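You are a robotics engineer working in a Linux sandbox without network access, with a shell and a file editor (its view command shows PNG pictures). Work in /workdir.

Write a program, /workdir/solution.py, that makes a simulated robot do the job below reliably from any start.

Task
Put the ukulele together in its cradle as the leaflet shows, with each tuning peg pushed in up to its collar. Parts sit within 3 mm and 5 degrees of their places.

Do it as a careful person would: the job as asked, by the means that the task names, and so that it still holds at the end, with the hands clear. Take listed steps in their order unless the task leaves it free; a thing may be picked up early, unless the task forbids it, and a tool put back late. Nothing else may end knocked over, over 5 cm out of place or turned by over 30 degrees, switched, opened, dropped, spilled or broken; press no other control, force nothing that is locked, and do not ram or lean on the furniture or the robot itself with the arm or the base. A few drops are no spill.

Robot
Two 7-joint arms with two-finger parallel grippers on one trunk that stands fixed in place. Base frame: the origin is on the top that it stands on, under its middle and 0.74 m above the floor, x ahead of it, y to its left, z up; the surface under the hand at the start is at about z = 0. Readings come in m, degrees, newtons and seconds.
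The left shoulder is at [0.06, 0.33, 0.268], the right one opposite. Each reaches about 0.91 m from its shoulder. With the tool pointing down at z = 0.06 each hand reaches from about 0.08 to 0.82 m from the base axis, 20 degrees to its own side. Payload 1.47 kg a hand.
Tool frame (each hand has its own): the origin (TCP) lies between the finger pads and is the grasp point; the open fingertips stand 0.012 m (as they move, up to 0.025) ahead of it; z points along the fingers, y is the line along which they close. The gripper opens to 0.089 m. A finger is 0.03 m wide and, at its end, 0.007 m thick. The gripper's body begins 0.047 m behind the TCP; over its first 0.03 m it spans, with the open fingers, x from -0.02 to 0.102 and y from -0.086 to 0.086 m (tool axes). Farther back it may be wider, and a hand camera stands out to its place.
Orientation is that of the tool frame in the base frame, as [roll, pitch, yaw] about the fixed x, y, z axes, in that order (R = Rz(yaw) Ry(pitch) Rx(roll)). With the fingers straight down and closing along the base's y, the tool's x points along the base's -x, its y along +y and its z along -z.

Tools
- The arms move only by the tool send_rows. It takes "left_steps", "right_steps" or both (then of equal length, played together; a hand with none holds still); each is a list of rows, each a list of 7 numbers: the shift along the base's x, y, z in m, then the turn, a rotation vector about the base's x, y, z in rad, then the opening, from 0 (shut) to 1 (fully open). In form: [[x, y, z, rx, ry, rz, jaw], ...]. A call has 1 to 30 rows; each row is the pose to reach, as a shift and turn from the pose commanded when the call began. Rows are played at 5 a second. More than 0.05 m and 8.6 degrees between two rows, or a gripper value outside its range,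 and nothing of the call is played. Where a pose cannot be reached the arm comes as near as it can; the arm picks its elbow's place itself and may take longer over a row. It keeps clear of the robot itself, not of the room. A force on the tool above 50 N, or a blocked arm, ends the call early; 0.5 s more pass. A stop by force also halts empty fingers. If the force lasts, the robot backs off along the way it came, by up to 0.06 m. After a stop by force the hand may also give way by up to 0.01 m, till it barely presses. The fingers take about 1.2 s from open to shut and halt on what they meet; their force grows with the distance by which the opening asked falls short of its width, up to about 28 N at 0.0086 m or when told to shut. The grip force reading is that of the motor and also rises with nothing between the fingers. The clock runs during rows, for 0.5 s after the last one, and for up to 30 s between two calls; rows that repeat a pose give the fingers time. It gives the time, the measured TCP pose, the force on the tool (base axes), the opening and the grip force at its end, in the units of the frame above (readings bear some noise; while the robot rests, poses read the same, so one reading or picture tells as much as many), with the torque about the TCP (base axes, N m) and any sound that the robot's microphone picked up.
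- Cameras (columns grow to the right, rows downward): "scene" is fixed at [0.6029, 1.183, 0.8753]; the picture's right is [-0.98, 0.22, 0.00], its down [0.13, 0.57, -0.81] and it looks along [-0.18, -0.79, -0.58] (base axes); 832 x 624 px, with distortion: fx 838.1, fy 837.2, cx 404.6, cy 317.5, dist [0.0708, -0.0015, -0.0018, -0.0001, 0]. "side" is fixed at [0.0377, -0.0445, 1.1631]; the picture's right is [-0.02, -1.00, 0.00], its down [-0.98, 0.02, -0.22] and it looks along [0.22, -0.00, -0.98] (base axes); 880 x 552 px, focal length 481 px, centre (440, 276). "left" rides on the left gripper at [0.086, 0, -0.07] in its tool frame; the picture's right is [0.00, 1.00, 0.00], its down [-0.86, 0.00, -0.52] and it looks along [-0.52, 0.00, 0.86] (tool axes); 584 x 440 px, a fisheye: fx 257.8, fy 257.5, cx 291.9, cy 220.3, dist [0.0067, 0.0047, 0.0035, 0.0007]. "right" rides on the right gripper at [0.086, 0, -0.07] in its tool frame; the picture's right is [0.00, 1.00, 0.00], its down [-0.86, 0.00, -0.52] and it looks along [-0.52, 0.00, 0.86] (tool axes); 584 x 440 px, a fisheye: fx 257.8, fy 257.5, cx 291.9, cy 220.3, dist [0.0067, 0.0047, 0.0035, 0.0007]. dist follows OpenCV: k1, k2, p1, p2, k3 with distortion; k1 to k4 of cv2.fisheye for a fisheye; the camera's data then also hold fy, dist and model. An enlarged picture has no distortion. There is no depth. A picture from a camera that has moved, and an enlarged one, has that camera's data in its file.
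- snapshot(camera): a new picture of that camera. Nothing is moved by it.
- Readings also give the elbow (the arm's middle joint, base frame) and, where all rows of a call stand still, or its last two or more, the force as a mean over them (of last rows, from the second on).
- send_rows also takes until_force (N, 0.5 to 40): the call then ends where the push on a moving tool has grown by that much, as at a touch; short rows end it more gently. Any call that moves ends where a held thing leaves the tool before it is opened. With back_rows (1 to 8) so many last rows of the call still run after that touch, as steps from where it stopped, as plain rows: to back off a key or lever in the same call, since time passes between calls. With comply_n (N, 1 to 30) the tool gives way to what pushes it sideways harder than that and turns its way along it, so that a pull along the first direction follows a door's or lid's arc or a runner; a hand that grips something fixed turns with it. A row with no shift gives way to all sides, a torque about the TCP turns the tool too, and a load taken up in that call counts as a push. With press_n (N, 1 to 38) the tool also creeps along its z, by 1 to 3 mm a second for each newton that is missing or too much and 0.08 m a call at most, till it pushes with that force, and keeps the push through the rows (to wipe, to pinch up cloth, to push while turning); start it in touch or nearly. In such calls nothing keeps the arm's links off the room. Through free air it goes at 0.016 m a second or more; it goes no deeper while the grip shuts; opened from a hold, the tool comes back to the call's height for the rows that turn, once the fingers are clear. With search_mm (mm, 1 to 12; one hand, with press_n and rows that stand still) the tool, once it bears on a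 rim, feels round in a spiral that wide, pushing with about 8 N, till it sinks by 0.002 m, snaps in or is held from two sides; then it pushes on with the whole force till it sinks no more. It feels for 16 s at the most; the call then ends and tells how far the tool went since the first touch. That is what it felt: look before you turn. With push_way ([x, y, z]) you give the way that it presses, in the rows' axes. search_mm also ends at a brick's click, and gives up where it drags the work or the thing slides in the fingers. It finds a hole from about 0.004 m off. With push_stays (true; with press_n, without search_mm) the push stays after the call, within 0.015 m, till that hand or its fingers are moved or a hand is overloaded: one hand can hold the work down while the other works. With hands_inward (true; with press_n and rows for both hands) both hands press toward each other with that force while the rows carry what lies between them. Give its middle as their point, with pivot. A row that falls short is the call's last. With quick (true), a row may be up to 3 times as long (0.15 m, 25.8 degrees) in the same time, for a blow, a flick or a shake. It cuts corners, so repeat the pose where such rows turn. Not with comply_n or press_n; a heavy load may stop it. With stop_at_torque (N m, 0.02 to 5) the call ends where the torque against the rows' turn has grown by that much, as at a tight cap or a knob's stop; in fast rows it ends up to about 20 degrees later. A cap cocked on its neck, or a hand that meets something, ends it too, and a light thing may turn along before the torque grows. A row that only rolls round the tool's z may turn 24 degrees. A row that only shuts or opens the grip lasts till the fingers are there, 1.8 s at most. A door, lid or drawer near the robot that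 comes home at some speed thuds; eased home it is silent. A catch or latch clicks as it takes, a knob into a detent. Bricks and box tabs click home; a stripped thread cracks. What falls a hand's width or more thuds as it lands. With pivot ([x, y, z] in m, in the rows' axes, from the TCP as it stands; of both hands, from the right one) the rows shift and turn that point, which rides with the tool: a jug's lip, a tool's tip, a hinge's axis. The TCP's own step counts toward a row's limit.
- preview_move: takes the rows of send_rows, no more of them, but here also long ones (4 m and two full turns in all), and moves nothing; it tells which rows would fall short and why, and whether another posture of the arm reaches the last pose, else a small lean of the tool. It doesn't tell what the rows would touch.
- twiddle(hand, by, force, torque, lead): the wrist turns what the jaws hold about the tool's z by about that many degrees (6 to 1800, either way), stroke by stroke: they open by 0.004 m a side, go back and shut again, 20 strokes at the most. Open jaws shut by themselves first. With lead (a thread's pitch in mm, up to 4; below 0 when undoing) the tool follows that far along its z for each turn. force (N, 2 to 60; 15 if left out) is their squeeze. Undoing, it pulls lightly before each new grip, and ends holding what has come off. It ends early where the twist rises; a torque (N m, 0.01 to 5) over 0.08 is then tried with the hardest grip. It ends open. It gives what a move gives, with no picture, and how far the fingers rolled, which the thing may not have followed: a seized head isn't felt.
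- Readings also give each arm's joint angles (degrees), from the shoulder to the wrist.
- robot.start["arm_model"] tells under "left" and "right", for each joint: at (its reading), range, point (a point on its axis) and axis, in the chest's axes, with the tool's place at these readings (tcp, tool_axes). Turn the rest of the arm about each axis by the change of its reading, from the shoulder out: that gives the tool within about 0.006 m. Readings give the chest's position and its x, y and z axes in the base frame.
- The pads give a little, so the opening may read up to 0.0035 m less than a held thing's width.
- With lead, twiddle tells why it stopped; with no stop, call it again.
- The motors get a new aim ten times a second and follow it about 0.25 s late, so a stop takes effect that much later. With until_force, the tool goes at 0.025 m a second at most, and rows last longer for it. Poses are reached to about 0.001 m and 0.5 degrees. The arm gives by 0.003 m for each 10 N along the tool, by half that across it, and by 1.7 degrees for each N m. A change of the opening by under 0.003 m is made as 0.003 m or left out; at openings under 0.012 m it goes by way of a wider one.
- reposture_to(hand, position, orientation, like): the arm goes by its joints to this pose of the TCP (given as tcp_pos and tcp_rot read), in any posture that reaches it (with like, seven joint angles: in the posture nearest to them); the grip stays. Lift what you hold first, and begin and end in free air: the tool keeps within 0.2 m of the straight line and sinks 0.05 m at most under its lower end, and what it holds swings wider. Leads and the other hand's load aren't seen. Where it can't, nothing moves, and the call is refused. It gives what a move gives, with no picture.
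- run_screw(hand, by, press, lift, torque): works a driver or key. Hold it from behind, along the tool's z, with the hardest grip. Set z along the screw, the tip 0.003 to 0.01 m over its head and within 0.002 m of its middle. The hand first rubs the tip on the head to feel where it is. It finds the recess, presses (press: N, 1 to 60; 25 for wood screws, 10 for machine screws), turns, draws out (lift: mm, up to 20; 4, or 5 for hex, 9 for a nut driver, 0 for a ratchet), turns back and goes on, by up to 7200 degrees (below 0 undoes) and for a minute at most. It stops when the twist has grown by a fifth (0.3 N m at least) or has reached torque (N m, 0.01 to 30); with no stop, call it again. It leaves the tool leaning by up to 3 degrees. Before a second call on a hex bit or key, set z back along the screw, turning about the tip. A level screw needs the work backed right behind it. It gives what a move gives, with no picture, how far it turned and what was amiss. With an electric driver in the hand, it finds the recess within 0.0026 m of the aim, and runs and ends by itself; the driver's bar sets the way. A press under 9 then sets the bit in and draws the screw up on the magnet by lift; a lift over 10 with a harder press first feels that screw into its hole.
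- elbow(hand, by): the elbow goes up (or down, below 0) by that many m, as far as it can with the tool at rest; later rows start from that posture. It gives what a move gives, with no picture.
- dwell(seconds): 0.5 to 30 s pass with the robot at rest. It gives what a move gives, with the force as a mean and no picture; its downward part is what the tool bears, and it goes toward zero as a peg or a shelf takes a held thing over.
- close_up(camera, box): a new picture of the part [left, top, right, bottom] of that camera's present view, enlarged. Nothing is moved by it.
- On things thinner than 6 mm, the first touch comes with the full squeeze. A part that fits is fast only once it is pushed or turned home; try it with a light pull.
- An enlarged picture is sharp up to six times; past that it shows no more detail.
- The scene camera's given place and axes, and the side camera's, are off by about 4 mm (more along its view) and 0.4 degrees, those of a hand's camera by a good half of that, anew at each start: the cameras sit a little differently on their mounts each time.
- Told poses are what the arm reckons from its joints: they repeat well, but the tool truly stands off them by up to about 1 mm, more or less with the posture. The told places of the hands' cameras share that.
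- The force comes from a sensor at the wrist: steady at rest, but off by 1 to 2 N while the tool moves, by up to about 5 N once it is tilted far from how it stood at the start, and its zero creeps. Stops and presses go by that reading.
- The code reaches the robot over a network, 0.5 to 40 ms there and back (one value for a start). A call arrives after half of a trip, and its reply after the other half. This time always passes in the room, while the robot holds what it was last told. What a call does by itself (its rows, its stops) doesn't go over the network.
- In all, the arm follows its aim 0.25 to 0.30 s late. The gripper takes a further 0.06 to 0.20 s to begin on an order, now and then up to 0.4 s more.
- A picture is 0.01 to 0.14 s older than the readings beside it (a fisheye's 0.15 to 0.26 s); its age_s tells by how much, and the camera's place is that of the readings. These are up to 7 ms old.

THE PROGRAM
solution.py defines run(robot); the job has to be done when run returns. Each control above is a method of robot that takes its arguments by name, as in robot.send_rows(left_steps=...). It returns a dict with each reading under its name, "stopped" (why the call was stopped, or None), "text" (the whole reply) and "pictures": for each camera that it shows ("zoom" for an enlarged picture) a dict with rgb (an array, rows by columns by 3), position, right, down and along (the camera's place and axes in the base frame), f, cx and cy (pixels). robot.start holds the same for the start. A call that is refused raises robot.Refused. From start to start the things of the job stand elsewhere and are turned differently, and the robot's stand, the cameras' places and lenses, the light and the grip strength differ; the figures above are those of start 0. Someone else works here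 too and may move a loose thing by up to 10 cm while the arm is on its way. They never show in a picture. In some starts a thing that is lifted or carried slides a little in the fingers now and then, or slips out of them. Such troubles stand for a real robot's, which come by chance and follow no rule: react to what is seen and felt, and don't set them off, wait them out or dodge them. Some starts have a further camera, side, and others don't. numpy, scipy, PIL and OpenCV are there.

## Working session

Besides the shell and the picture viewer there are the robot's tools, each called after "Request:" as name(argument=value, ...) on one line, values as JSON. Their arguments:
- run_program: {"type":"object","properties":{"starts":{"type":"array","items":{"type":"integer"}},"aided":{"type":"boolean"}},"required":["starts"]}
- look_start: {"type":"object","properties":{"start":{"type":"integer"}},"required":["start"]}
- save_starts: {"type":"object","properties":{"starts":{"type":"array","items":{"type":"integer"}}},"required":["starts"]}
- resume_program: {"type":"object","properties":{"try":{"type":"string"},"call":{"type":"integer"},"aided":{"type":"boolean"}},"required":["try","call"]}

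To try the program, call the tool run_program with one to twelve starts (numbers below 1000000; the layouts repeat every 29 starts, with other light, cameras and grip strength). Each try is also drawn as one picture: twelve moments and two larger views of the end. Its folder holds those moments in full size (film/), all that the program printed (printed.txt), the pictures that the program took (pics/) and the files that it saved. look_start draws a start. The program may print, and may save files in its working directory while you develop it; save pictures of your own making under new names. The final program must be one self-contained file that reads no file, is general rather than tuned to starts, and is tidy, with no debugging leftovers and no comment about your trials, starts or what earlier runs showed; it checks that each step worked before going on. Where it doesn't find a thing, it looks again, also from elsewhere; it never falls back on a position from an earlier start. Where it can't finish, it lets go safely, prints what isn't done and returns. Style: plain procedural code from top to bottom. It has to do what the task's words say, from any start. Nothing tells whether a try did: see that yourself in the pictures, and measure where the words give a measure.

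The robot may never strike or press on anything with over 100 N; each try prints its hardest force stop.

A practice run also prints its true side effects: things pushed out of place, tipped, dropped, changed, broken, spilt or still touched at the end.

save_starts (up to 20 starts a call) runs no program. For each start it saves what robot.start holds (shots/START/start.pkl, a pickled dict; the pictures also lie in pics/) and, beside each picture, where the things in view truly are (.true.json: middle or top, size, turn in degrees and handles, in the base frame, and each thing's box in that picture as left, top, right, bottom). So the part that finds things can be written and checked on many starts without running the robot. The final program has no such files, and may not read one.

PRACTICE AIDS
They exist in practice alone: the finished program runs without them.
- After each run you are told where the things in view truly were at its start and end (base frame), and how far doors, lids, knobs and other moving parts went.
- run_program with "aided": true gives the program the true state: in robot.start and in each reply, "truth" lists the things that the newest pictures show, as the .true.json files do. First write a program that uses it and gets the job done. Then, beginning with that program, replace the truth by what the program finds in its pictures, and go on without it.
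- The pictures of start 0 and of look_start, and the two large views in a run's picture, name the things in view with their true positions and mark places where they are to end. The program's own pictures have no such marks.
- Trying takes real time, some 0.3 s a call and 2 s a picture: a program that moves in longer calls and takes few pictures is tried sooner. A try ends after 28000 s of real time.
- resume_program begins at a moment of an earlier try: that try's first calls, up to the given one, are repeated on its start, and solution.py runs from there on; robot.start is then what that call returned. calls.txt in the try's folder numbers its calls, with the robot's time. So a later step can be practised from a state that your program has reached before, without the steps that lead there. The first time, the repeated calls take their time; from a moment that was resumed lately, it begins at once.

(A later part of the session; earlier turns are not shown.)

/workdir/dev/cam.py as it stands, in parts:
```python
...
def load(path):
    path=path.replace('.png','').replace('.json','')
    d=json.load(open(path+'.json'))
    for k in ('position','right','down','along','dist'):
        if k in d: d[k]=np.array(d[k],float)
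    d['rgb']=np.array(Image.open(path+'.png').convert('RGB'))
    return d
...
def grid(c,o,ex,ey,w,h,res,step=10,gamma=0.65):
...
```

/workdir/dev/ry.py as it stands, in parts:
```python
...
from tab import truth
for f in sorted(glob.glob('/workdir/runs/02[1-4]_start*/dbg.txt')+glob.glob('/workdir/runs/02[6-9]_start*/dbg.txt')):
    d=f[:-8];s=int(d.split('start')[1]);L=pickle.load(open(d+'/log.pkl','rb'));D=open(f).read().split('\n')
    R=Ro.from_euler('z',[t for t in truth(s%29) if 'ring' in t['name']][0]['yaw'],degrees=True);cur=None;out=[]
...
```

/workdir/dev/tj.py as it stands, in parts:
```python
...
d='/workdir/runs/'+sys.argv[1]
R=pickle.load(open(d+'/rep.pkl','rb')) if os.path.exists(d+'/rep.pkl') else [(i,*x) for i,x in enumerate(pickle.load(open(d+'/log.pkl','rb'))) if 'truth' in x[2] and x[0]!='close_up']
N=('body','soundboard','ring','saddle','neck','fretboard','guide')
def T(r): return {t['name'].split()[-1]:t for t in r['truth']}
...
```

View /workdir/tmp/a.png

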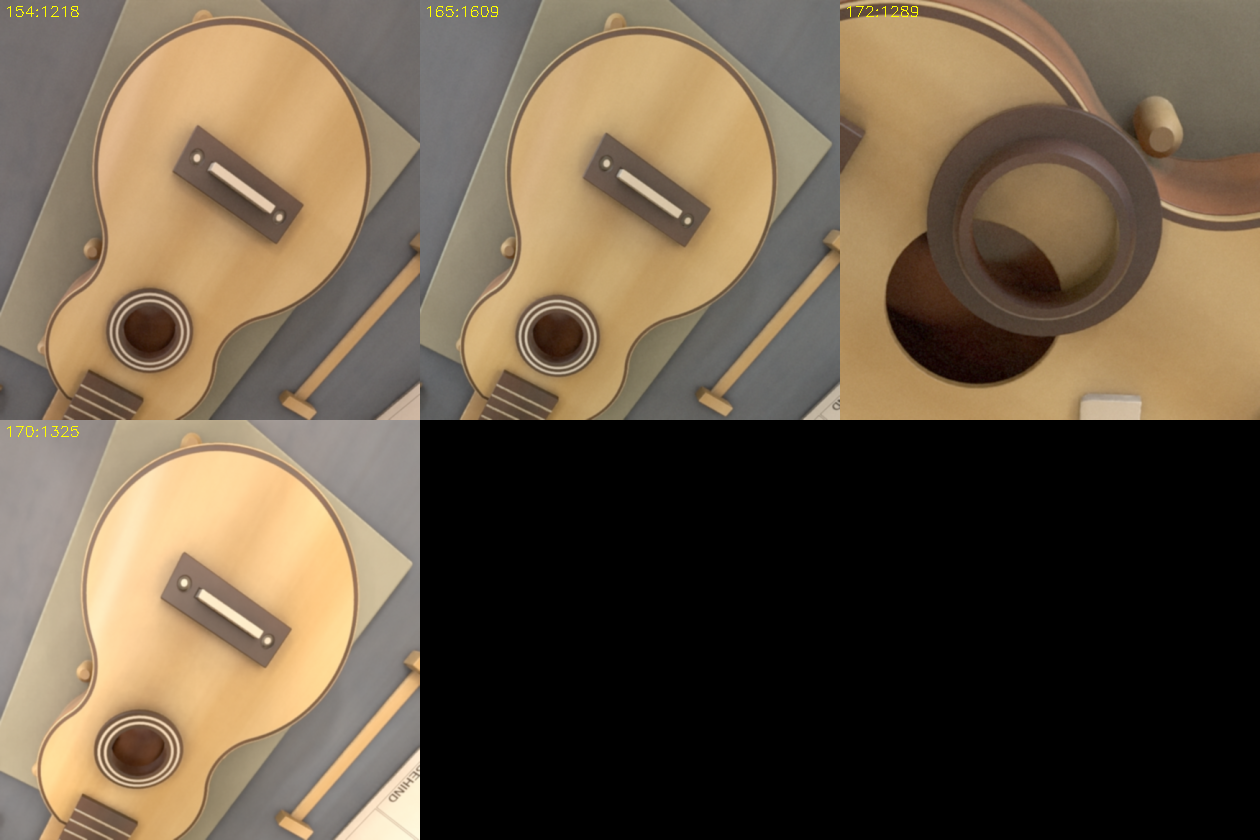

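```bash
cd /workdir/dev; cat > gc.py <<'E'
import pickle,sys,os,numpy as np
d='/workdir/runs/'+sys.argv[1]
R=pickle.load(open(d+'/rep.pkl','rb')) if os.path.exists(d+'/rep.pkl') else [(i,*x) for i,x in enumerate(pickle.load(open(d+'/log.pkl','rb'))) if 'truth' in x[2] and x[0]!='close_up']
import matplotlib;matplotlib.use('Agg');import matplotlib.pyplot as P
X=[]
for i,n,k,r in R:
    t={t['name'].split()[-1]:t['centre'] for t in r['truth']}
    if all(x in t for x in('guide','neck','fretboard','body')) and t['fretboard'][2]>.06 and abs(t['fretboard'][0]-t['body'][0])<.01:
        nx=t['body'][0]+(t['neck'][0]-t['body'][0])*1.2
        X.append([i,(t['guide'][0]-nx)*1e3,(t['neck'][0]-round(t['body'][0],2))*1e3,(t['neck'][2]-.044)*1e3,*r['left_wrist_force'],*r['right_wrist_force']])
X=np.array(X);f,a=P.subplots(3,1,figsize=(15,7),sharex=True)
for j,l in(1,'guide rel'),(2,'neck x'),(3,'neck z'): a[0].plot(X[:,0],X[:,j],label=l)
a[0].legend();a[1].plot(X[:,0],X[:,[4,7]]);a[2].plot(X[:,0],X[:,[6,9]]);a[2].plot(X[:,0],X[:,[5,8]],':');[x.grid() for x in a];P.tight_layout();P.savefig('/workdir/tmp/a.png',dpi=90)
E
mv gc.py gcr.py; python gcr.py 025_start172
```

```text
Traceback (most recent call last):
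  File "/workdir/dev/gcr.py", line 4, in <module>
    import matplotlib;matplotlib.use('Agg');import matplotlib.pyplot as P
    ^^^^^^^^^^^^^^^^^
ModuleNotFoundError: No module named 'matplotlib'
```

View /workdir/tmp/a.png

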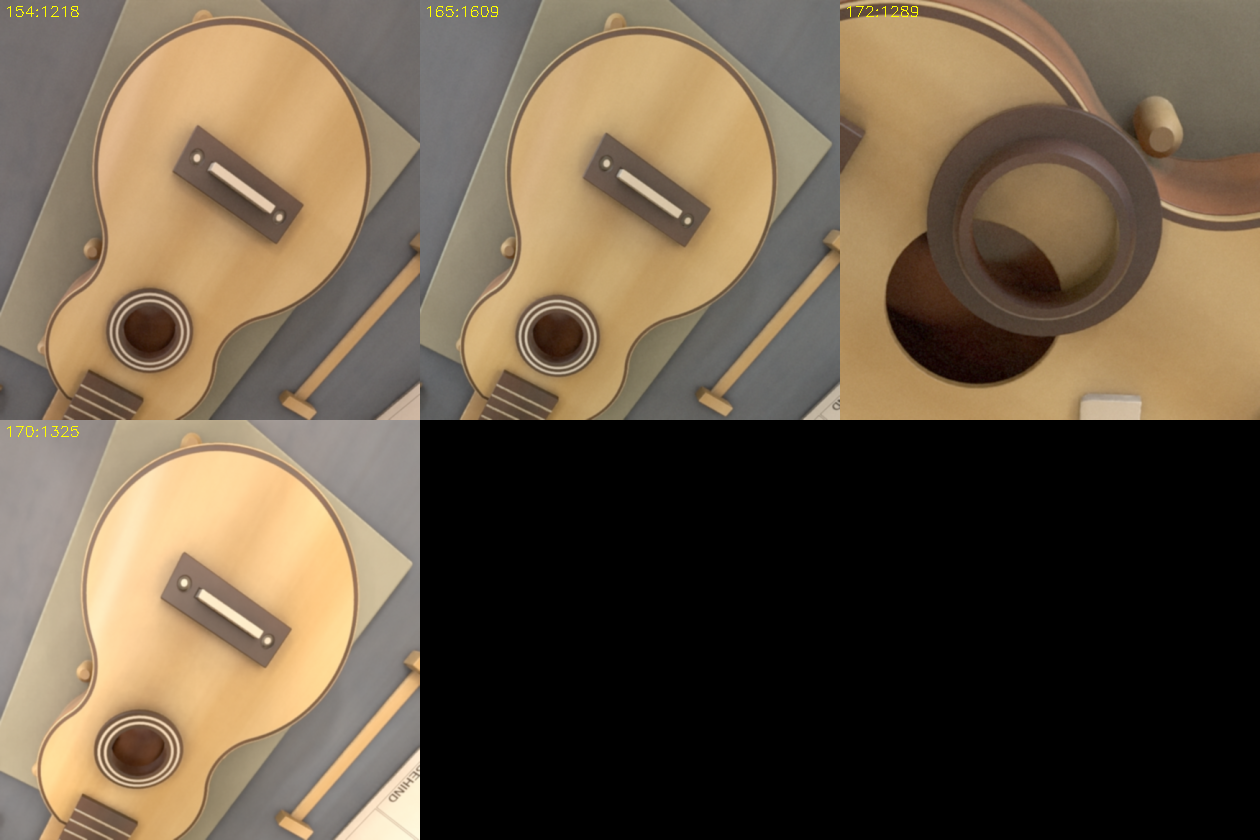

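```bash
cd /workdir; ls; wc -l src/*; cat src/k_fit.py
```

```text
dev
pics
runs
shots
solution.py
src
start0
tmp
    97 src/a_base.py
    80 src/b_shape.py
   125 src/c_parts.py
    53 src/c_parts2.py
   184 src/d_fit.py
   149 src/d_look.py
    67 src/e_arm.py
   132 src/f_room.py
   200 src/g_move.py
   169 src/h_survey.py
   231 src/i_plan.py
   217 src/j_pick.py
   284 src/k_fit.py
   162 src/m_run.py
  2150 total
# ---------------------------------------------------------------- fitting a part

SEATED = 1.5
HEADSTOCK_WIDTH = 56.1
LOOSE_HOST = spread((2.5, 2.5, 0.7), (0.2, 0.2, 0.5))
KNOWN_HOST = spread(0.2, 0.07)


def nearest_seat(thing, pose=None):
    """Of the like poses in which a part may be seated, the one that is turned least from a pose, by default its own."""
    return min((seat for _, seat in seats_of(thing)), key=lambda seat: gap(seat, thing.pose if pose is None else pose)[1])


def still_out(thing):
    """How far, in mm, the part has yet to go in at the joint that lags most."""
    return np.max((apply(nearest_seat(thing), thing.joints) - apply(thing.pose, thing.joints)) @ way_in(thing)) / MM


def off_line(thing):
    """How far, in mm, the middle of a part is from the line along which it goes in."""
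    return norm(np.cross(apply(nearest_seat(thing), thing.kind.middle) - centre_of(thing), way_in(thing))) / MM


def started(thing):
    """Whether the part is in line with its seat and some way in."""
    return off_line(thing) < 4 and gap(nearest_seat(thing), thing.pose)[1] < 10 and -3 < still_out(thing) < thing.depth - 2.5


def at_hole(thing):
    """Whether the part is a peg that stands where, unless it is held, only its hole can bear it."""
    return thing.name == "peg" and off_line(thing) < 8 and abs(still_out(thing)) < thing.depth + 12


def is_home(thing):
    """Whether the part is seated; only the string guide is free to slide along its seat."""
    return started(thing) and still_out(thing) < SEATED and (thing.name != "string guide" or off_line(thing) < 1.8)


def tool_at(arm, out):
    """The pose of the tool that holds its load in line with the seat, so many mm out of it."""
    return shift(*-way_in(arm.load) * out * MM) @ nearest_seat(arm.load, arm.goal.pose) @ inv(arm.hold)


def note_pose(cell, thing, pose):
    """Give a thing a new pose; the parts fitted to it go along."""
    for part in cell.things:
        if part.host is thing and part.fitted:
            note_pose(cell, part, pose @ inv(thing.pose) @ part.pose)
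    thing.pose = pose


def follow_neck(cell, peg, views):
    """Measure the neck at a peg's hole. It swings in the cradle, and one edge of its slots is much like the next."""
    neck, screens = peg.host, screens_for(cell, peg.host, peg)
    poses = [neck.pose] + [neck.host.home @ turn("z", swing) @ neck.seat for swing in np.linspace(*both(1.5), 7)]
    guesses = [guess_of(neck.kind.model, pose, LOOSE_HOST, pose @ peg.seat) for pose in poses]
    best = max((fit([guess], views, screens, 2.5)[0] for guess in guesses), key=lambda each: each.score)
    dbg("neck", best.score, step_between(final_pose(peg), best.pose @ peg.seat) / spread(1, 1))
    if best.score < FAINT:
        raise RuntimeError("the headstock cannot be made out")
    note_pose(cell, neck, best.pose)


def measure_joint(cell, thing, views, guess=None):
    """Measure a part and what it goes into in the same views; gives the part's edge score."""
    if thing.name == "peg":
        follow_neck(cell, thing, views)
    host, seat = thing.host, nearest_seat(thing)
    guesses = [guess_of(host.kind.model, host.pose, thing.host_doubt, shift(*apply(seat, thing.joints).mean(axis=0))),
               guess or guess_of(thing.kind.model, thing.pose, spread(2.5, 3))]
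    seen_host, seen_part = refit(guesses, views, screens_for(cell, thing, host))
    dbg("sight", len(views), (seen_host.score, seen_part.score), "host", step_between(seat, seen_host.pose @ inv(host.pose) @ seat) / spread(1, 1), "part", step_between(thing.pose, seen_part.pose) / spread(1, 1))
    dbg_show("host", views, seen_host.model, seen_host.pose, screens_for(cell, thing, host))
    dbg_show("part", views, seen_part.model, seen_part.pose, screens_for(cell, thing, host))
    if seen_host.score > FAINT:
        note_pose(cell, host, seen_host.pose)
    if seen_host.score > SURE and thing.name != "peg":
        thing.host_doubt = KNOWN_HOST
    if seen_part.score > FAINT:
        thing.pose = seen_part.pose
    return seen_part.score


def sight_seat(cell, arms, thing):
    """Measure a part at its seat, from the working hand and the watching one."""
    arm, seat = arms[0], nearest_seat(thing)
    around = (thing.joints[:, None] + np.array(corners(both(30), both(30), [0])) * MM).reshape(-1, 3)
    close = np.vstack([apply(thing.pose, around), apply(seat, around)])
    whole = np.vstack([close, apply(thing.pose, thing.kind.hull)])
    views = [picture(cell, each, points) for each in arms for points in ([close, whole] if thing.name == "neck" else [whole])]
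    if measure_joint(cell, thing, views, arm.load and guess_in_hand(arm)) < FAINT:
        raise RuntimeError(f"the {thing.name} cannot be made out at its seat")
    arm.hold = inv(arm.tool) @ thing.pose


def examine(cell, parts):
    """Look at some parts that ought to be at their seats from all round, and note which of them are home."""
    views = circle_over(cell, cell.arms, np.vstack([apply(part.pose, part.kind.hull) + 0.015 * np.array(corner)
                                                    for part in parts for corner in corners(both(1), both(1), [0])]))
    for part in parts:
        part.host_doubt = LOOSE_HOST
        part.strayed = measure_joint(cell, part, views) < FAINT + 0.1
        part.fitted = not part.strayed and is_home(part)
        dbg("examined", part.name, part.fitted, still_out(part), step_between(np.eye(4), inv(nearest_seat(part)) @ part.pose) / spread(1, 1))


def bring_to_seat(cell, arm):
    """Carry the load to its seat, which is measured from the side first, since the load may hide it."""
    thing = arm.load
    step_aside(cell, arm, tool_at(arm, thing.depth + 8), arm.goal.joints)
    sight_seat(cell, [arm], thing)
    move(cell, arm, raised(arm, tool_at(arm, thing.depth + 8)))


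def with_watcher(cell, arm, thing, posture):
    """The working hand, and the other one if it could be brought to watch the seat."""
    points = thing.kind.model.point
    near = apply(nearest_seat(thing), thinned(points[cdist(points, thing.joints).min(axis=1) < 0.03], 0.005))
    watcher = other_arm(cell, arm)
    make_way_for(cell, thing)
    park(cell, watcher)
    return [arm, watcher] if watch(cell, watcher, near - way_in(thing) * (thing.depth + 4) * MM, posture) else [arm]


def feel_about(cell, arm, radius):
    """Slide the load round in a spiral under a light push, so that it finds its way down."""
    turns = np.linspace(0, 6 * np.pi, 27)
    spiral = np.c_[np.cos(turns), np.sin(turns)] * np.linspace(0.3, radius, 27)[:, None] * MM
    send(cell, arm, np.pad(spiral, ((0, 3), (0, 4))), press_n=3, push_way=[0, 0, -1])


def lower_in(cell, arms, thing):
    """Lower the held part into its seat; where it catches, feel about, and failing that lift it and aim anew."""
    arm = arms[0]
    for trial in range(5):
        for out in 12, 4:
            move(cell, arm, tool_at(arm, thing.depth + out), 5)
            sight_seat(cell, arms, thing)
        glide(cell, arm, tool_at(arm, thing.depth + 2), 1)
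        for out, enough in (thing.depth - 4.5, thing.depth - 2.3), (-3, SEATED):
            glide(cell, arm, tool_at(arm, out), 0.7, until_force=3 + trial)
            dbg("fed", still_out(thing), "of", thing.depth, step_between(nearest_seat(thing), thing.pose) / spread(1, 1))
            if still_out(thing) > enough:
                feel_about(cell, arm, 1.2 + 0.3 * trial)
                dbg("felt", still_out(thing), arm.force)
            if thing.drop and still_out(thing) < enough:
                return
            sight_seat(cell, arms, thing)
            dbg("seen", still_out(thing), step_between(nearest_seat(thing), thing.pose) / spread(1, 1))
            if still_out(thing) > enough:
                break
        else:
            return
        glide(cell, arm, shift_mm(z=thing.depth + 6 - still_out(thing)) @ arm.aim, 2)
    raise RuntimeError(f"the {thing.name} does not go in")


# ---------------------------------------------------------------- the pegs

@functools.lru_cache(maxsize=None)
def stances():
    """Poses of the tool, as (handicap, pose), whose shut fingers stand against the y-z plane from the side of +x."""
    options = []
    for heading, along, outward in itertools.product((0, 90, 180, 270), range(-60, 61, 15), (0, 16)):
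        axes = turn("y", outward) @ turn("x", along) @ turn("z", heading) @ POINTING_DOWN @ shift_mm(z=8 - fingertip(0))
        fingers = apply(axes, gripper_model(0).skin) / MM
        options.append((abs(along) / 40 + outward / 14, shift_mm(-fingers[np.abs(fingers[:, 2]) < 5, 0].min()) @ axes))
    return by_cost(options)


def stance(cell, arm, faces, beside, obstacles):
    """The best way to stand shut fingers against one of some faces, each given by a frame whose x points out of it.

    beside lists postures of the other arm. Gives (cost, joints above the place, face, tool pose).
    """
    best = np.inf, None, None, None
    for face, (handicap, against) in itertools.product(faces, stances()):
        pose, near = face @ against, face @ shift(0.007) @ against
        cost = handicap + 2 * (face is not faces[0]) + 0.7 * (gap(arm.tool, pose)[1] > 5) + 4 * balks_at(cell, arm, pose)
        strain, joints = best_posture(cell, arm, pose, beside=beside) if cost < best[0] else (np.inf, None)
        if cost + strain < best[0]:
            cost += crowding(cell, obstacles, shift(z=-0.004) @ near, 0, 0)
            above, lifted = best_posture(cell, arm, shift(z=0.07) @ near, joints, beside)
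            if cost + max(strain, above) < best[0] and bend_between(joints, lifted) < 45:
                best = cost + max(strain, above), lifted, face, pose
    return best


def stand_against(cell, arm, peg, faces, beside):
    cost, joints, face, pose = stance(cell, arm, faces, beside, obstacles_near(cell, peg, nearest_seat(peg)))
    if cost == np.inf:
        raise RuntimeError(f"the {arm.name} hand has no room at the headstock")
    dbg("stance", arm.name, cost, pstr(inv(face) @ pose), joints.round())
    near = shift(*face[:3, 0] * 0.007) @ pose
    set_jaw(cell, arm, 0)
    if max(gap(arm.tool, pose)) > 4:
        travel(cell, arm, shift(z=0.02) @ near, joints)
        move(cell, arm, near, 5)
    glide(cell, arm, pose, 1, until_force=4)


def far_faces(cell, peg):
    """Where a peg may be backed, the neck being in line with the body: on the peg opposite, else on the headstock."""
    face = final_pose(peg) @ shift_mm(HEADSTOCK_WIDTH)
    face[2, 3] = (peg.host.pose @ peg.seat)[2, 3]
    if any(other.fitted and other.seat[0, 3] == peg.seat[0, 3] for other in named(cell, "peg")):
        return [face @ shift(-peg.kind.hull[:, 0].min())]
    return [face @ shift_mm(y=y) for y in (0, -18, 18)]


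def squeeze(cell, arm, peg, distance, most):
    """Push a peg in by a distance (mm), or till it is home, while the other hand bears the push instead of the cradle.

    The arms give way like springs, so both are steered by their readings and unwound together afterwards.
    """
    backer, push = other_arm(cell, arm), np.r_[way_in(peg), 0, 0, 0]
    starts = aims = arm.aim, backer.aim
    rests, out, slack, station, sliding = (arm.force, backer.force), still_out(peg), 0, 0, peg.hardest_push
    for _ in range(70):
        ahead, astray = step_between(starts[0], arm.tool), step_between(starts[1], backer.tool)
        closed = (ahead - astray) @ push / MM
        force, backing = (rests[0] - arm.force) @ push[:3], (backer.force - rests[1]) @ push[:3]
        slack = min(closed, 6) if min(force - 2, backing - 1) < 0 else slack
        sliding = max(sliding, force) if closed - slack < out - 1.5 else sliding
        peg.hardest_push = max(peg.hardest_push, force)
        dbg("squeeze", closed - slack, force, backing, astray[:3] / MM)
        if closed - slack > distance or force > min(most, sliding + 6):
            break
        give = 0.4 * np.clip(force - backing - np.clip(force - backing, *both(0.7)), *both(3.5)) * (abs(station) < 8)
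        station -= give
        steps = ((1.4 - give) * MM * push - 0.6 * (ahead - (closed + station) * MM * push),
                 -0.4 * MM * push - 0.6 * (astray - station * MM * push))
        aims = list(map(nudged, aims, steps))
        if send(cell, arm, *[np.outer([0.5, 1], step) for step in steps]):
            aims = arm.tool, backer.tool
            break
    shares = np.minimum(np.arange(1, 13) / 10, 1)
    send(cell, arm, *[np.outer(shares, step_between(aim, each.tool)) for aim, each in zip(aims, (arm, backer))])
    dbg("unwound", arm.force, backer.force)


def start_peg(cell, arms, peg):
    """Push the held peg part of the way in; the fingers' grip is too weak for the rest."""
    arm, backer = arms
    move(cell, arm, tool_at(arm, peg.depth + 8), 8)
    stand_against(cell, backer, peg, far_faces(cell, peg), [arm.joints, arm.goal.joints])
    sight_seat(cell, arms, peg)
    first_hold = arm.hold
    for _ in range(4):
        if not started(peg):
            move(cell, arm, tool_at(arm, peg.depth + 3), 3)
            sight_seat(cell, arms, peg)
            glide(cell, arm, tool_at(arm, peg.depth), 1)
        squeeze(cell, arm, peg, 7, 25)
        sight_seat(cell, arms, peg)
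        dbg("seen", still_out(peg), step_between(nearest_seat(peg), peg.pose) / spread(1, 1))
        if still_out(peg) < 15 or gap(first_hold, arm.hold)[0] > 3:
            break
    if not started(peg):
        raise RuntimeError("the peg does not go in")


def press_home(cell, arms, peg):
    """Push a started peg home by the end of its button, between the shut fingers of both hands.

    Before they let go, the hands bring the neck back in line with the cradle.
    """
    (arm, backer), neck, push = arms, peg.host, np.r_[way_in(peg), 0, 0, 0]
    end = neck.pose @ peg.seat @ shift(peg.kind.hull[:, 0].min() - still_out(peg) * MM) @ turn("z", 180)
    stand_against(cell, arm, peg, [end], backer.joints)
    stand_against(cell, backer, peg, far_faces(cell, peg), arm.joints)
    squeeze(cell, arm, peg, still_out(peg) + 5, 40)
    headstock = apply(neck.pose @ peg.seat, corners((-0.01, 0.07), both(0.04), [0]))
    follow_neck(cell, peg, [picture(cell, each, headstock) for each in arms])
    astray = np.clip(step_between(final_pose(peg), neck.pose @ peg.seat) @ push, *both(0.006))
    dbg("astray", 0.0, astray / MM)
    along, apart = np.r_[np.linspace(0, -astray, 8), np.full(6, -astray)], np.clip(np.arange(-8, 6), 0, 4) * 1.7 * MM
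    send(cell, arm, np.outer(along - apart, push), np.outer(along + apart, push))
    note_pose(cell, neck, nudged(neck.pose, -astray * push))
    peg.pose = nearest_seat(peg)
    for each in arms:
        move(cell, each, shift(z=0.04) @ each.tool)
```

```bash
cd /workdir; cat src/m_run.py; cat src/j_pick.py
```

```text
# ---------------------------------------------------------------- the job

# The steps of the leaflet: the part, what it goes into, its pose there, how deep it goes in,
# how far above its seat it is let go, and the points of it that are joined (mm).
STEPS = [
    ("brace", "body", shift_mm(-19.7, 0, 0) @ turn("z", 90), 13, 0, corners(both(60), [0], [-8])),
    ("neck", "body", shift_mm(120.15, 0, 3.35), 36, 0, [(-8, 0, -39)]),
    ("soundboard", "body", shift_mm(0, 0, 3.3), 6.7, 0, corners((-80, 80), both(55), [0])),
    ("rosette", "soundboard", shift_mm(45.16, 0, 4), 8, 3.5, corners(both(16), both(16), [-8])),
    ("bridge", "soundboard", shift_mm(-51.65, 0, 9) @ turn("z", 90), 8.4, 0, corners(both(28), [0], [-9])),
    ("saddle", "bridge", shift_mm(0, 0, 10), 6, 0, corners(both(18), [0], [-8])),
    ("string guide", "neck", shift_mm(175.7, 0, 10) @ turn("z", 90), 6, 0, corners(both(16), [0], [-8])),
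    ("fretboard", "neck", shift_mm(71, 0, 5.4), 5.8, 0, corners((-50.7, 57.6), [0], [-5.4])),
] + [("peg", "neck", shift_mm(x, 28.05 * side, -14.5) @ turn("z", -90 * side), 26.5, 0, [(24, 0, 0)])
     for side in both(1) for x in (216.4, 261.2)]


def new_cell(robot):
    """Everything that the program knows about the robot and the table."""
    arms = []
    for name in HANDS:
        model = robot.start["arm_model"][name]
        sign = np.sign(model["axis"][0][2])
        resting = np.array([-35 if name == "left" else 0, -22, 0, 90, 0, 112, 0.0])
        arms.append(Record(name=name, signs=np.array([sign, 1] * 3 + [sign]), limits=model["range"] + JOINT_MARGINS,
                           shoulder=np.add(model["point"][0], robot.start["chest position"]), resting=resting,
                           parked=resting, aim=np.eye(4), mount=np.eye(4), jaw=FULL_OPENING, load=None, table=None))
    things = [Record(name=name, kind=KINDS[name], pose=None, strayed=True, host=None, home=None)
              for name in ("leaflet", "body", "rack", "holder")]
    for name, host, seat, depth, drop, joints in STEPS:
        host = next(thing for thing in things if thing.name == host)
        things.append(Record(name=name, kind=KINDS[name], pose=None, strayed=True, host=host, seat=seat, depth=depth,
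                             drop=drop, joints=np.array(joints) * MM, fitted=False, workers=arms, hardest_push=0))
    cell = Record(robot=robot, arms=arms, things=things, parts=[thing for thing in things if thing.host],
                  stand=stand_model(arms), views=[], balked=[], misses=[], chance=np.random.default_rng(0), last_flown=None,
                  near=np.array([-0.1, -0.55]), far=np.array([0.7, 0.7]))
    take_readings(cell, robot.start)
    return cell


def stand_clear(cell):
    """Put back what is held (but leave a peg that sticks in its hole), and raise both arms."""
    for arm in sorted(cell.arms, key=lambda arm: (bool(arm.load), arm is not cell.last_flown)):
        if arm.load and at_hole(arm.load):
            if started(arm.load) or glide(cell, arm, shift(*-way_in(arm.load) * 0.02) @ arm.aim, 1, until_force=4):
                release(cell, arm)
        if arm.load:
            set_down(cell, arm, arm.put_back)
        park(cell, arm)


def in_the_way(cell, part, neck):
    """Whether the neck, once fitted, would make a loose part hard to get at."""
    seated = apply(final_pose(neck), thinned(neck.kind.model.skin, 0.01))
    if part.strayed or cdist(seated[:, :2], apply(part.pose, part.kind.patch)[:, :2]).min() > 0.08:
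        return False
    if way_out(final_pose(neck), part).any():
        return True
    lying, neck.pose = neck.pose, final_pose(neck)
    plan = plan_grip(cell, part)
    neck.pose = lying
    sooner = plan_grip(cell, part)
    dbg("in the way?", part.name, plan and plan.cost, sooner and sooner.cost)
    return bool(sooner) and (not plan or plan.cost > sooner.cost + 2.5)


def put_aside(cell, part):
    plan = pick_up(cell, part, seating_of(cell, part), aside=True)
    set_down(cell, plan.arm, plan.goal)


def fetch(cell, part):
    """Pick a part up in a grip that seats it, if need be by way of a free place on the table."""
    seating = seating_of(cell, part)
    for _ in range(4):
        plan = pick_up(cell, part, seating)
        if plan.goal.seated:
            return plan
        set_down(cell, plan.arm, plan.goal)
    raise RuntimeError(f"no grip brings the {part.name} to its seat")


def install(cell, part):
    """Do one step of the leaflet, or what is left of it, and see that it worked."""
    if part.strayed:
        find_again(cell, part)
    if started(part) or at_hole(part):
        examine(cell, [part])
        stand_clear(cell)
    if not (part.fitted or part.strayed or at_hole(part)):
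        plan = fetch(cell, part)
        part.workers, part.host_doubt = [plan.arm, other_arm(cell, plan.arm)], LOOSE_HOST
        bring_to_seat(cell, plan.arm)
        if part.name == "peg":
            start_peg(cell, part.workers, part)
        else:
            part.workers = with_watcher(cell, plan.arm, part, plan.goal.joints)
            lower_in(cell, part.workers, part)
        release(cell, plan.arm)
        sight_seat(cell, part.workers, part)
        part.fitted = is_home(part) and part.name != "peg"
    if at_hole(part) and not (part.fitted or part.strayed):
        press_home(cell, part.workers, part)
        examine(cell, [part])
    dbg("RESULT", part.name, still_out(part), step_between(np.eye(4), inv(nearest_seat(part)) @ part.pose) / spread(1, 1))
    if not part.fitted:
        raise RuntimeError(f"the {part.name} is not home")


def persevere(cell, action, *arguments):
    """Do something; after a trouble, put things in order and try again."""
    cell.balked.clear()
    for attempt in range(7):
        try:
            if attempt:
                stand_clear(cell)
            return action(cell, *arguments)
        except (RuntimeError, cell.robot.Refused) as trouble:
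            dbg("TROUBLE", trouble, "@", "/".join(frame.name for frame in __import__("traceback").extract_tb(trouble.__traceback__)[1:]))
            last_trouble = trouble
    raise RuntimeError(last_trouble)


def install_missing(cell, parts):
    for part in [part for part in parts if not part.fitted]:
        for later in cell.parts[2:] if part.name == "neck" else ():
            if in_the_way(cell, later, part):
                persevere(cell, put_aside, later)
        persevere(cell, install, part)


def assemble(cell):
    """The leaflet's steps in two stages; after each, the loose-sitting parts are looked over till all are home."""
    persevere(cell, survey)
    on_body, on_neck, pegs = cell.parts[3:6], cell.parts[6:8], cell.parts[8:]
    for last, groups in (6, [on_body]), (12, [pegs, on_neck, on_body]):
        for _ in range(5):
            if not all(part.fitted for part in cell.parts[:last]):
                install_missing(cell, cell.parts[:last])
                for group in groups:
                    persevere(cell, examine, group)
    if not all(part.fitted for part in cell.parts):
        raise RuntimeError("not all parts stay in place")


def run(robot):
    cell = new_cell(robot)
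    try:
        assemble(cell)
        print("The ukulele is assembled.")
    except RuntimeError as trouble:
        print(f"Stopped, because {trouble}. Not fitted:", ", ".join(part.name for part in cell.parts if not part.fitted))
    try:
        stand_clear(cell)
    except (RuntimeError, robot.Refused) as trouble:
        print(f"The arms could not be parked, because {trouble}.")
        for arm in cell.arms:
            with contextlib.suppress(RuntimeError, robot.Refused):
                if arm.load:
                    glide(cell, arm, shift(z=-arm.tool[2, 3]) @ arm.tool, until_force=3)
                    release(cell, arm)
                move(cell, arm, raised(arm, arm.tool))
# ---------------------------------------------------------------- picking up

# Edge scores: above the one a fit is trusted at once, below the other it is worthless.
SURE, FAINT = 0.55, 0.32


def refit(guesses, views, screens):
    """The guesses as the views show them; the search is widened if the last of them fits poorly."""
    fits = [fit(guesses, views, screens, 2.5)]
    for width in 1, 3:
        rough = [rough_fit(each, views, screens, 20) for each in guesses[:-1]]
        rough.append(rough_fit(altered(guesses[-1], doubt=width * guesses[-1].doubt), views, screens, 20))
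        fits.append(fit(rough, views, screens, 2.5))
        best = max(fits, key=lambda fitted: sum(each.score for each in fitted))
        if best[-1].score > SURE:
            break
    return best


def guess_in_hand(arm):
    """The load may have slid between the fingers, or turned about the line of their pinch."""
    pinch = arm.tool @ shift_mm(z=fingertip(arm.opening) - 4)
    return guess_of(arm.load.kind.model, arm.load.pose, spread((3, 0.7, 2), (1.5, 6, 1)), pinch)


def lying_flat(kind, pose):
    """The nearest pose in which a thing lies flat on the table."""
    upmost = pose[:3, np.argmax(np.abs(pose[2, :3]))]
    spin = unit(np.cross(upmost * np.sign(upmost[2]), UP)) * np.arccos(min(1, abs(upmost[2])))
    level = nudged(pose @ shift(*kind.middle), np.r_[0, 0, 0, spin]) @ shift(*-kind.middle)
    return shift(z=-lowest(kind, level)) @ level


def lowest(kind, pose):
    return apply(pose, kind.hull)[:, 2].min()


def resting_pose(kind, pose, views, screens):
    """A loose thing's pose as a scored guess; unless the pictures speak against it, it lies flat on the table."""
    middle = pose @ shift(*kind.middle)
    levers = np.array([np.delete(np.ptp(kind.hull, axis=0), axis).max() / 2 for axis in range(3)])
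    best, = refit([guess_of(kind.model, pose, spread(3, np.maximum(2.5, 3 * MM / levers / DEG)), middle)], views, screens)
    sunk = max(0, -lowest(kind, best.pose))
    options = [(50 * sunk - best.score, altered(best, pose=shift(z=sunk) @ best.pose))]
    for lie in kind.lies if lowest(kind, best.pose) < 0.005 and kind is not KINDS["peg"] else ():
        flat = lying_flat(kind, middle @ shift(z=-lie[2, 3]) @ lie @ shift(*-kind.middle))
        flat, = refit([guess_of(kind.model, flat, spread((3, 3, 0.3), (0.05, 0.05, 4)))], views, screens)
        options.append((-0.08 - flat.score, flat))
    dbg("resting", np.array([each.score for _, each in options]))
    return cheapest(options)[1]


def locate(cell, thing, views):
    """Measure a loose thing, which has to be about where it was seen."""
    seen = resting_pose(thing.kind, thing.pose, views, screens_for(cell, thing))
    dbg("locate", thing.name, seen.score, pstr(seen.pose), "moved", gap(thing.pose, seen.pose))
    dbg_show("locate", views, thing.kind.model, seen.pose, screens_for(cell, thing))
    if seen.score < max(FAINT, SURE - 0.12 * misses_at(cell, thing.name, centre_of(thing))):
        miss(cell, thing, f"the {thing.name} is not where it was seen")
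    thing.pose = seen.pose


def hover_over(tool):
    return shift(z=0.025) @ tool @ shift(z=-0.03)


def step_aside(cell, arm, pose, posture):
    """Take the tool to where it looks down on a pose from the side that has more room."""
    options = [(1, raised(arm, pose))]
    for x, y in (0, 0.07), (0, -0.07), (-0.07, 0), (0.05, 0), (0, 0):
        aside = raised(arm, pose @ shift(x, y, -0.03))
        cost, joints = best_posture(cell, arm, aside, posture)
        if cost < np.inf and bend_between(posture, joints) < 70:
            options.append((-min(room_aloft(cell, arm, joints)[0], 0.02), aside))
    travel(cell, arm, cheapest(options)[1], posture)


def inspect(cell, thing, plan):
    """Measure a lying thing from two places on the way to its grip."""
    arm, near = plan.arm, hover_over(plan.tool)
    park(cell, other_arm(cell, arm))
    set_jaw(cell, arm, plan.jaw)
    step_aside(cell, arm, near, plan.joints)
    views = [picture(cell, arm, apply(thing.pose, thing.kind.hull))]
    move(cell, arm, raised(arm, near))
    move(cell, arm, near)
    locate(cell, thing, views + [picture(cell, arm, apply(thing.pose, thing.kind.hull))])


def backed_off(tool, distance):
    """The tool drawn back as nearly upward as is possible without its fingers brushing what lies between them."""
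    return shift(*distance * unit(UP - tool[:3, 1] * tool[2, 1])) @ tool


def way_out(neck_pose, thing):
    """The shortest level shift that brings a thing out from under the neck."""
    skin, roof = apply(thing.pose, thinned(thing.kind.model.skin, 5 * MM)), apply(neck_pose, KINDS["neck"].model.skin)
    roof = thinned(roof[roof[:, 2] > skin[:, 2].max() + 0.01, :2], 4 * MM)
    shifts = [distance * MM * turn("z", heading)[:3, 0] for distance in range(0, 90, 10) for heading in range(0, 360, 45)]
    return next((each for each in shifts if cdist((skin + each)[:, :2], roof).min(initial=1) > 6 * MM), shifts[0])


def close_on(cell, thing, plan):
    """Bring the open fingers round the thing and shut them; the opening has to show that they hold it."""
    arm, width, above = plan.arm, plan.grip.width, backed_off(plan.tool, 0.022)
    set_jaw(cell, arm, plan.jaw)
    move(cell, arm, above)
    glide(cell, arm, plan.tool, 2.5, until_force=6)
    if gap(arm.tool, plan.tool)[0] > 2:
        cell.balked.append((arm, plan.tool, (12, 10)))
        glide(cell, arm, above)
        raise RuntimeError(f"the fingers met something beside the {thing.name}")
    set_jaw(cell, arm, 0)
    send(cell, arm, np.zeros((3, 6)))
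    dbg("grasped", arm.opening, width, arm.force)
    if not max(1, width - 4.5) < arm.opening < width + 2:
        set_jaw(cell, arm, plan.jaw)
        move(cell, arm, above)
        raise RuntimeError(f"the fingers missed the {thing.name}")
    slide = step_between(inv(plan.grip.tool), inv(arm.tool) @ thing.pose @ plan.twin)
    arm.load, arm.hold = thing, shift(slide[0], 0, slide[2]) @ inv(plan.grip.tool)
    arm.least_opening = max(arm.opening - 6, arm.opening / 2)
    arm.goal, arm.put_back = plan.goal, Record(pose=thing.pose @ plan.twin, tool=plan.tool, joints=plan.joints)


def grasp(cell, thing, plan):
    """Take the thing from the table or the other hand and lift it a little; a picture has to show it held as planned."""
    arm, giver, neck = plan.arm, other_arm(cell, plan.arm), cell.parts[-1].host
    close_on(cell, thing, plan)
    if giver.load:
        arm.put_back = plan.goal
        release(cell, giver)
        move(cell, giver, giver.tool @ shift(z=-0.08))
        park(cell, giver)
    if neck.fitted and way_out(neck.pose, thing).any():
        move(cell, arm, shift(*way_out(neck.pose, thing) + 0.003 * UP) @ arm.tool, 3)
    move(cell, arm, shift(z=0.03) @ arm.tool, 6)
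    views = [picture(cell, arm, apply(thing.pose, thing.kind.hull))]
    held, = refit([guess_in_hand(arm)], views, ())
    dbg("held", held.score, step_between(arm.hold, inv(arm.tool) @ held.pose) / spread(1, 1))
    dbg_show("held", views, held.model, held.pose, [])
    if held.score > FAINT:
        arm.hold = inv(arm.tool) @ held.pose
    if plan.goal.seated and (held.score < FAINT or gap(thing.pose, held.pose)[1] > 10):
        cell.balked.append((arm, plan.tool, (12, 10)))
        raise RuntimeError(f"the {thing.name} does not sit in the fingers as it should")


def release(cell, arm):
    """Open the fingers a little and draw them up."""
    arm.load = None
    set_jaw(cell, arm, max(arm.opening + 7, 13))
    move(cell, arm, backed_off(arm.tool, 0.02) @ shift(z=-0.02), 8)


def set_down(cell, arm, place):
    """Stand the load at a place on the table, and let go; if it has tipped in the fingers, the table rights it."""
    tool = place.pose @ inv(arm.hold)
    tool = tool if max(gap(tool, place.tool)) < 6 else place.tool
    hanging = max(0, lowest(arm.load.kind, place.pose) - lowest(arm.load.kind, tool @ arm.hold))
    travel(cell, arm, shift(z=0.02 + hanging) @ tool, place.joints)
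    glide(cell, arm, shift(z=-0.003) @ tool, 1, until_force=3 + 3 * (hanging > 0.002))
    release(cell, arm)


def choose_grip(cell, thing, seating, aside):
    """A grip that takes the thing to its seat, or to a free place if it is to go aside or is far better gripped there.

    A bar that lies flat goes to the other hand instead, if need be by way of a free place.
    """
    make_way_for(cell, thing)
    plan, best = None if aside else plan_grip(cell, thing, seating.onward), cheapest(seating.best)[0]
    cost = plan.cost if plan else np.inf
    if cost > best + 4:
        places = free_places(cell, thing, seating.best)
        detours = [(max(3.5, best - 1), to_places(cell, thing, places))]
        if thing.name in BARS and abs(thing.pose[2, 2]) < 0.5:
            flat = [(0, lying_flat(thing.kind, pose @ turn("x", 90))) for _, pose in places]
            detours += [(6, to_other_hand(cell, thing)), (16, to_places(cell, thing, flat))]
        for handicap, onward in detours:
            detour = plan_grip(cell, thing, onward) if handicap < cost else None
            if detour and detour.cost + handicap < cost:
                plan, cost = detour, detour.cost + handicap
    dbg("plan", thing.name, *([plan.arm.name, plan.goal.seated or plan.grip.across, plan.cost, plan.grip.cost, plan.grip.width, plan.jaw, pstr(plan.grip.tool), plan.joints.round()] if plan else []))
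    return plan


def hand_over(cell, giver, seating):
    """Pass a bar to the other hand, in a grip that can stand it upright."""
    thing = giver.load
    travel(cell, giver, giver.goal.pose @ inv(giver.hold), giver.goal.joints)
    plan = choose_grip(cell, thing, seating, aside=True)
    if not plan:
        balk(cell, giver, giver.tool, f"cannot pass the {thing.name} on")
    travel(cell, plan.arm, backed_off(plan.tool, 0.1), plan.joints)
    grasp(cell, thing, plan)
    return plan


def pick_up(cell, thing, seating, aside=False):
    """Look closely at the thing, and take it as soon as the best grip is the one that the hand hovers over."""
    looked = None
    for look in range(5):
        plan = choose_grip(cell, thing, seating, aside)
        if look and not plan:
            break
        if not plan:
            locate(cell, thing, circle_over(cell, cell.arms, apply(thing.pose, thing.kind.hull)))
        elif looked and plan.arm is looked.arm and max(np.divide(gap(plan.tool, looked.tool), (40, 20))) < 1:
            grasp(cell, thing, plan)
            return hand_over(cell, plan.arm, seating) if plan.grip.across == "edges" else plan
        else:
            inspect(cell, thing, plan)
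        looked = plan
    miss(cell, thing, f"there is no grip on the {thing.name}")
```

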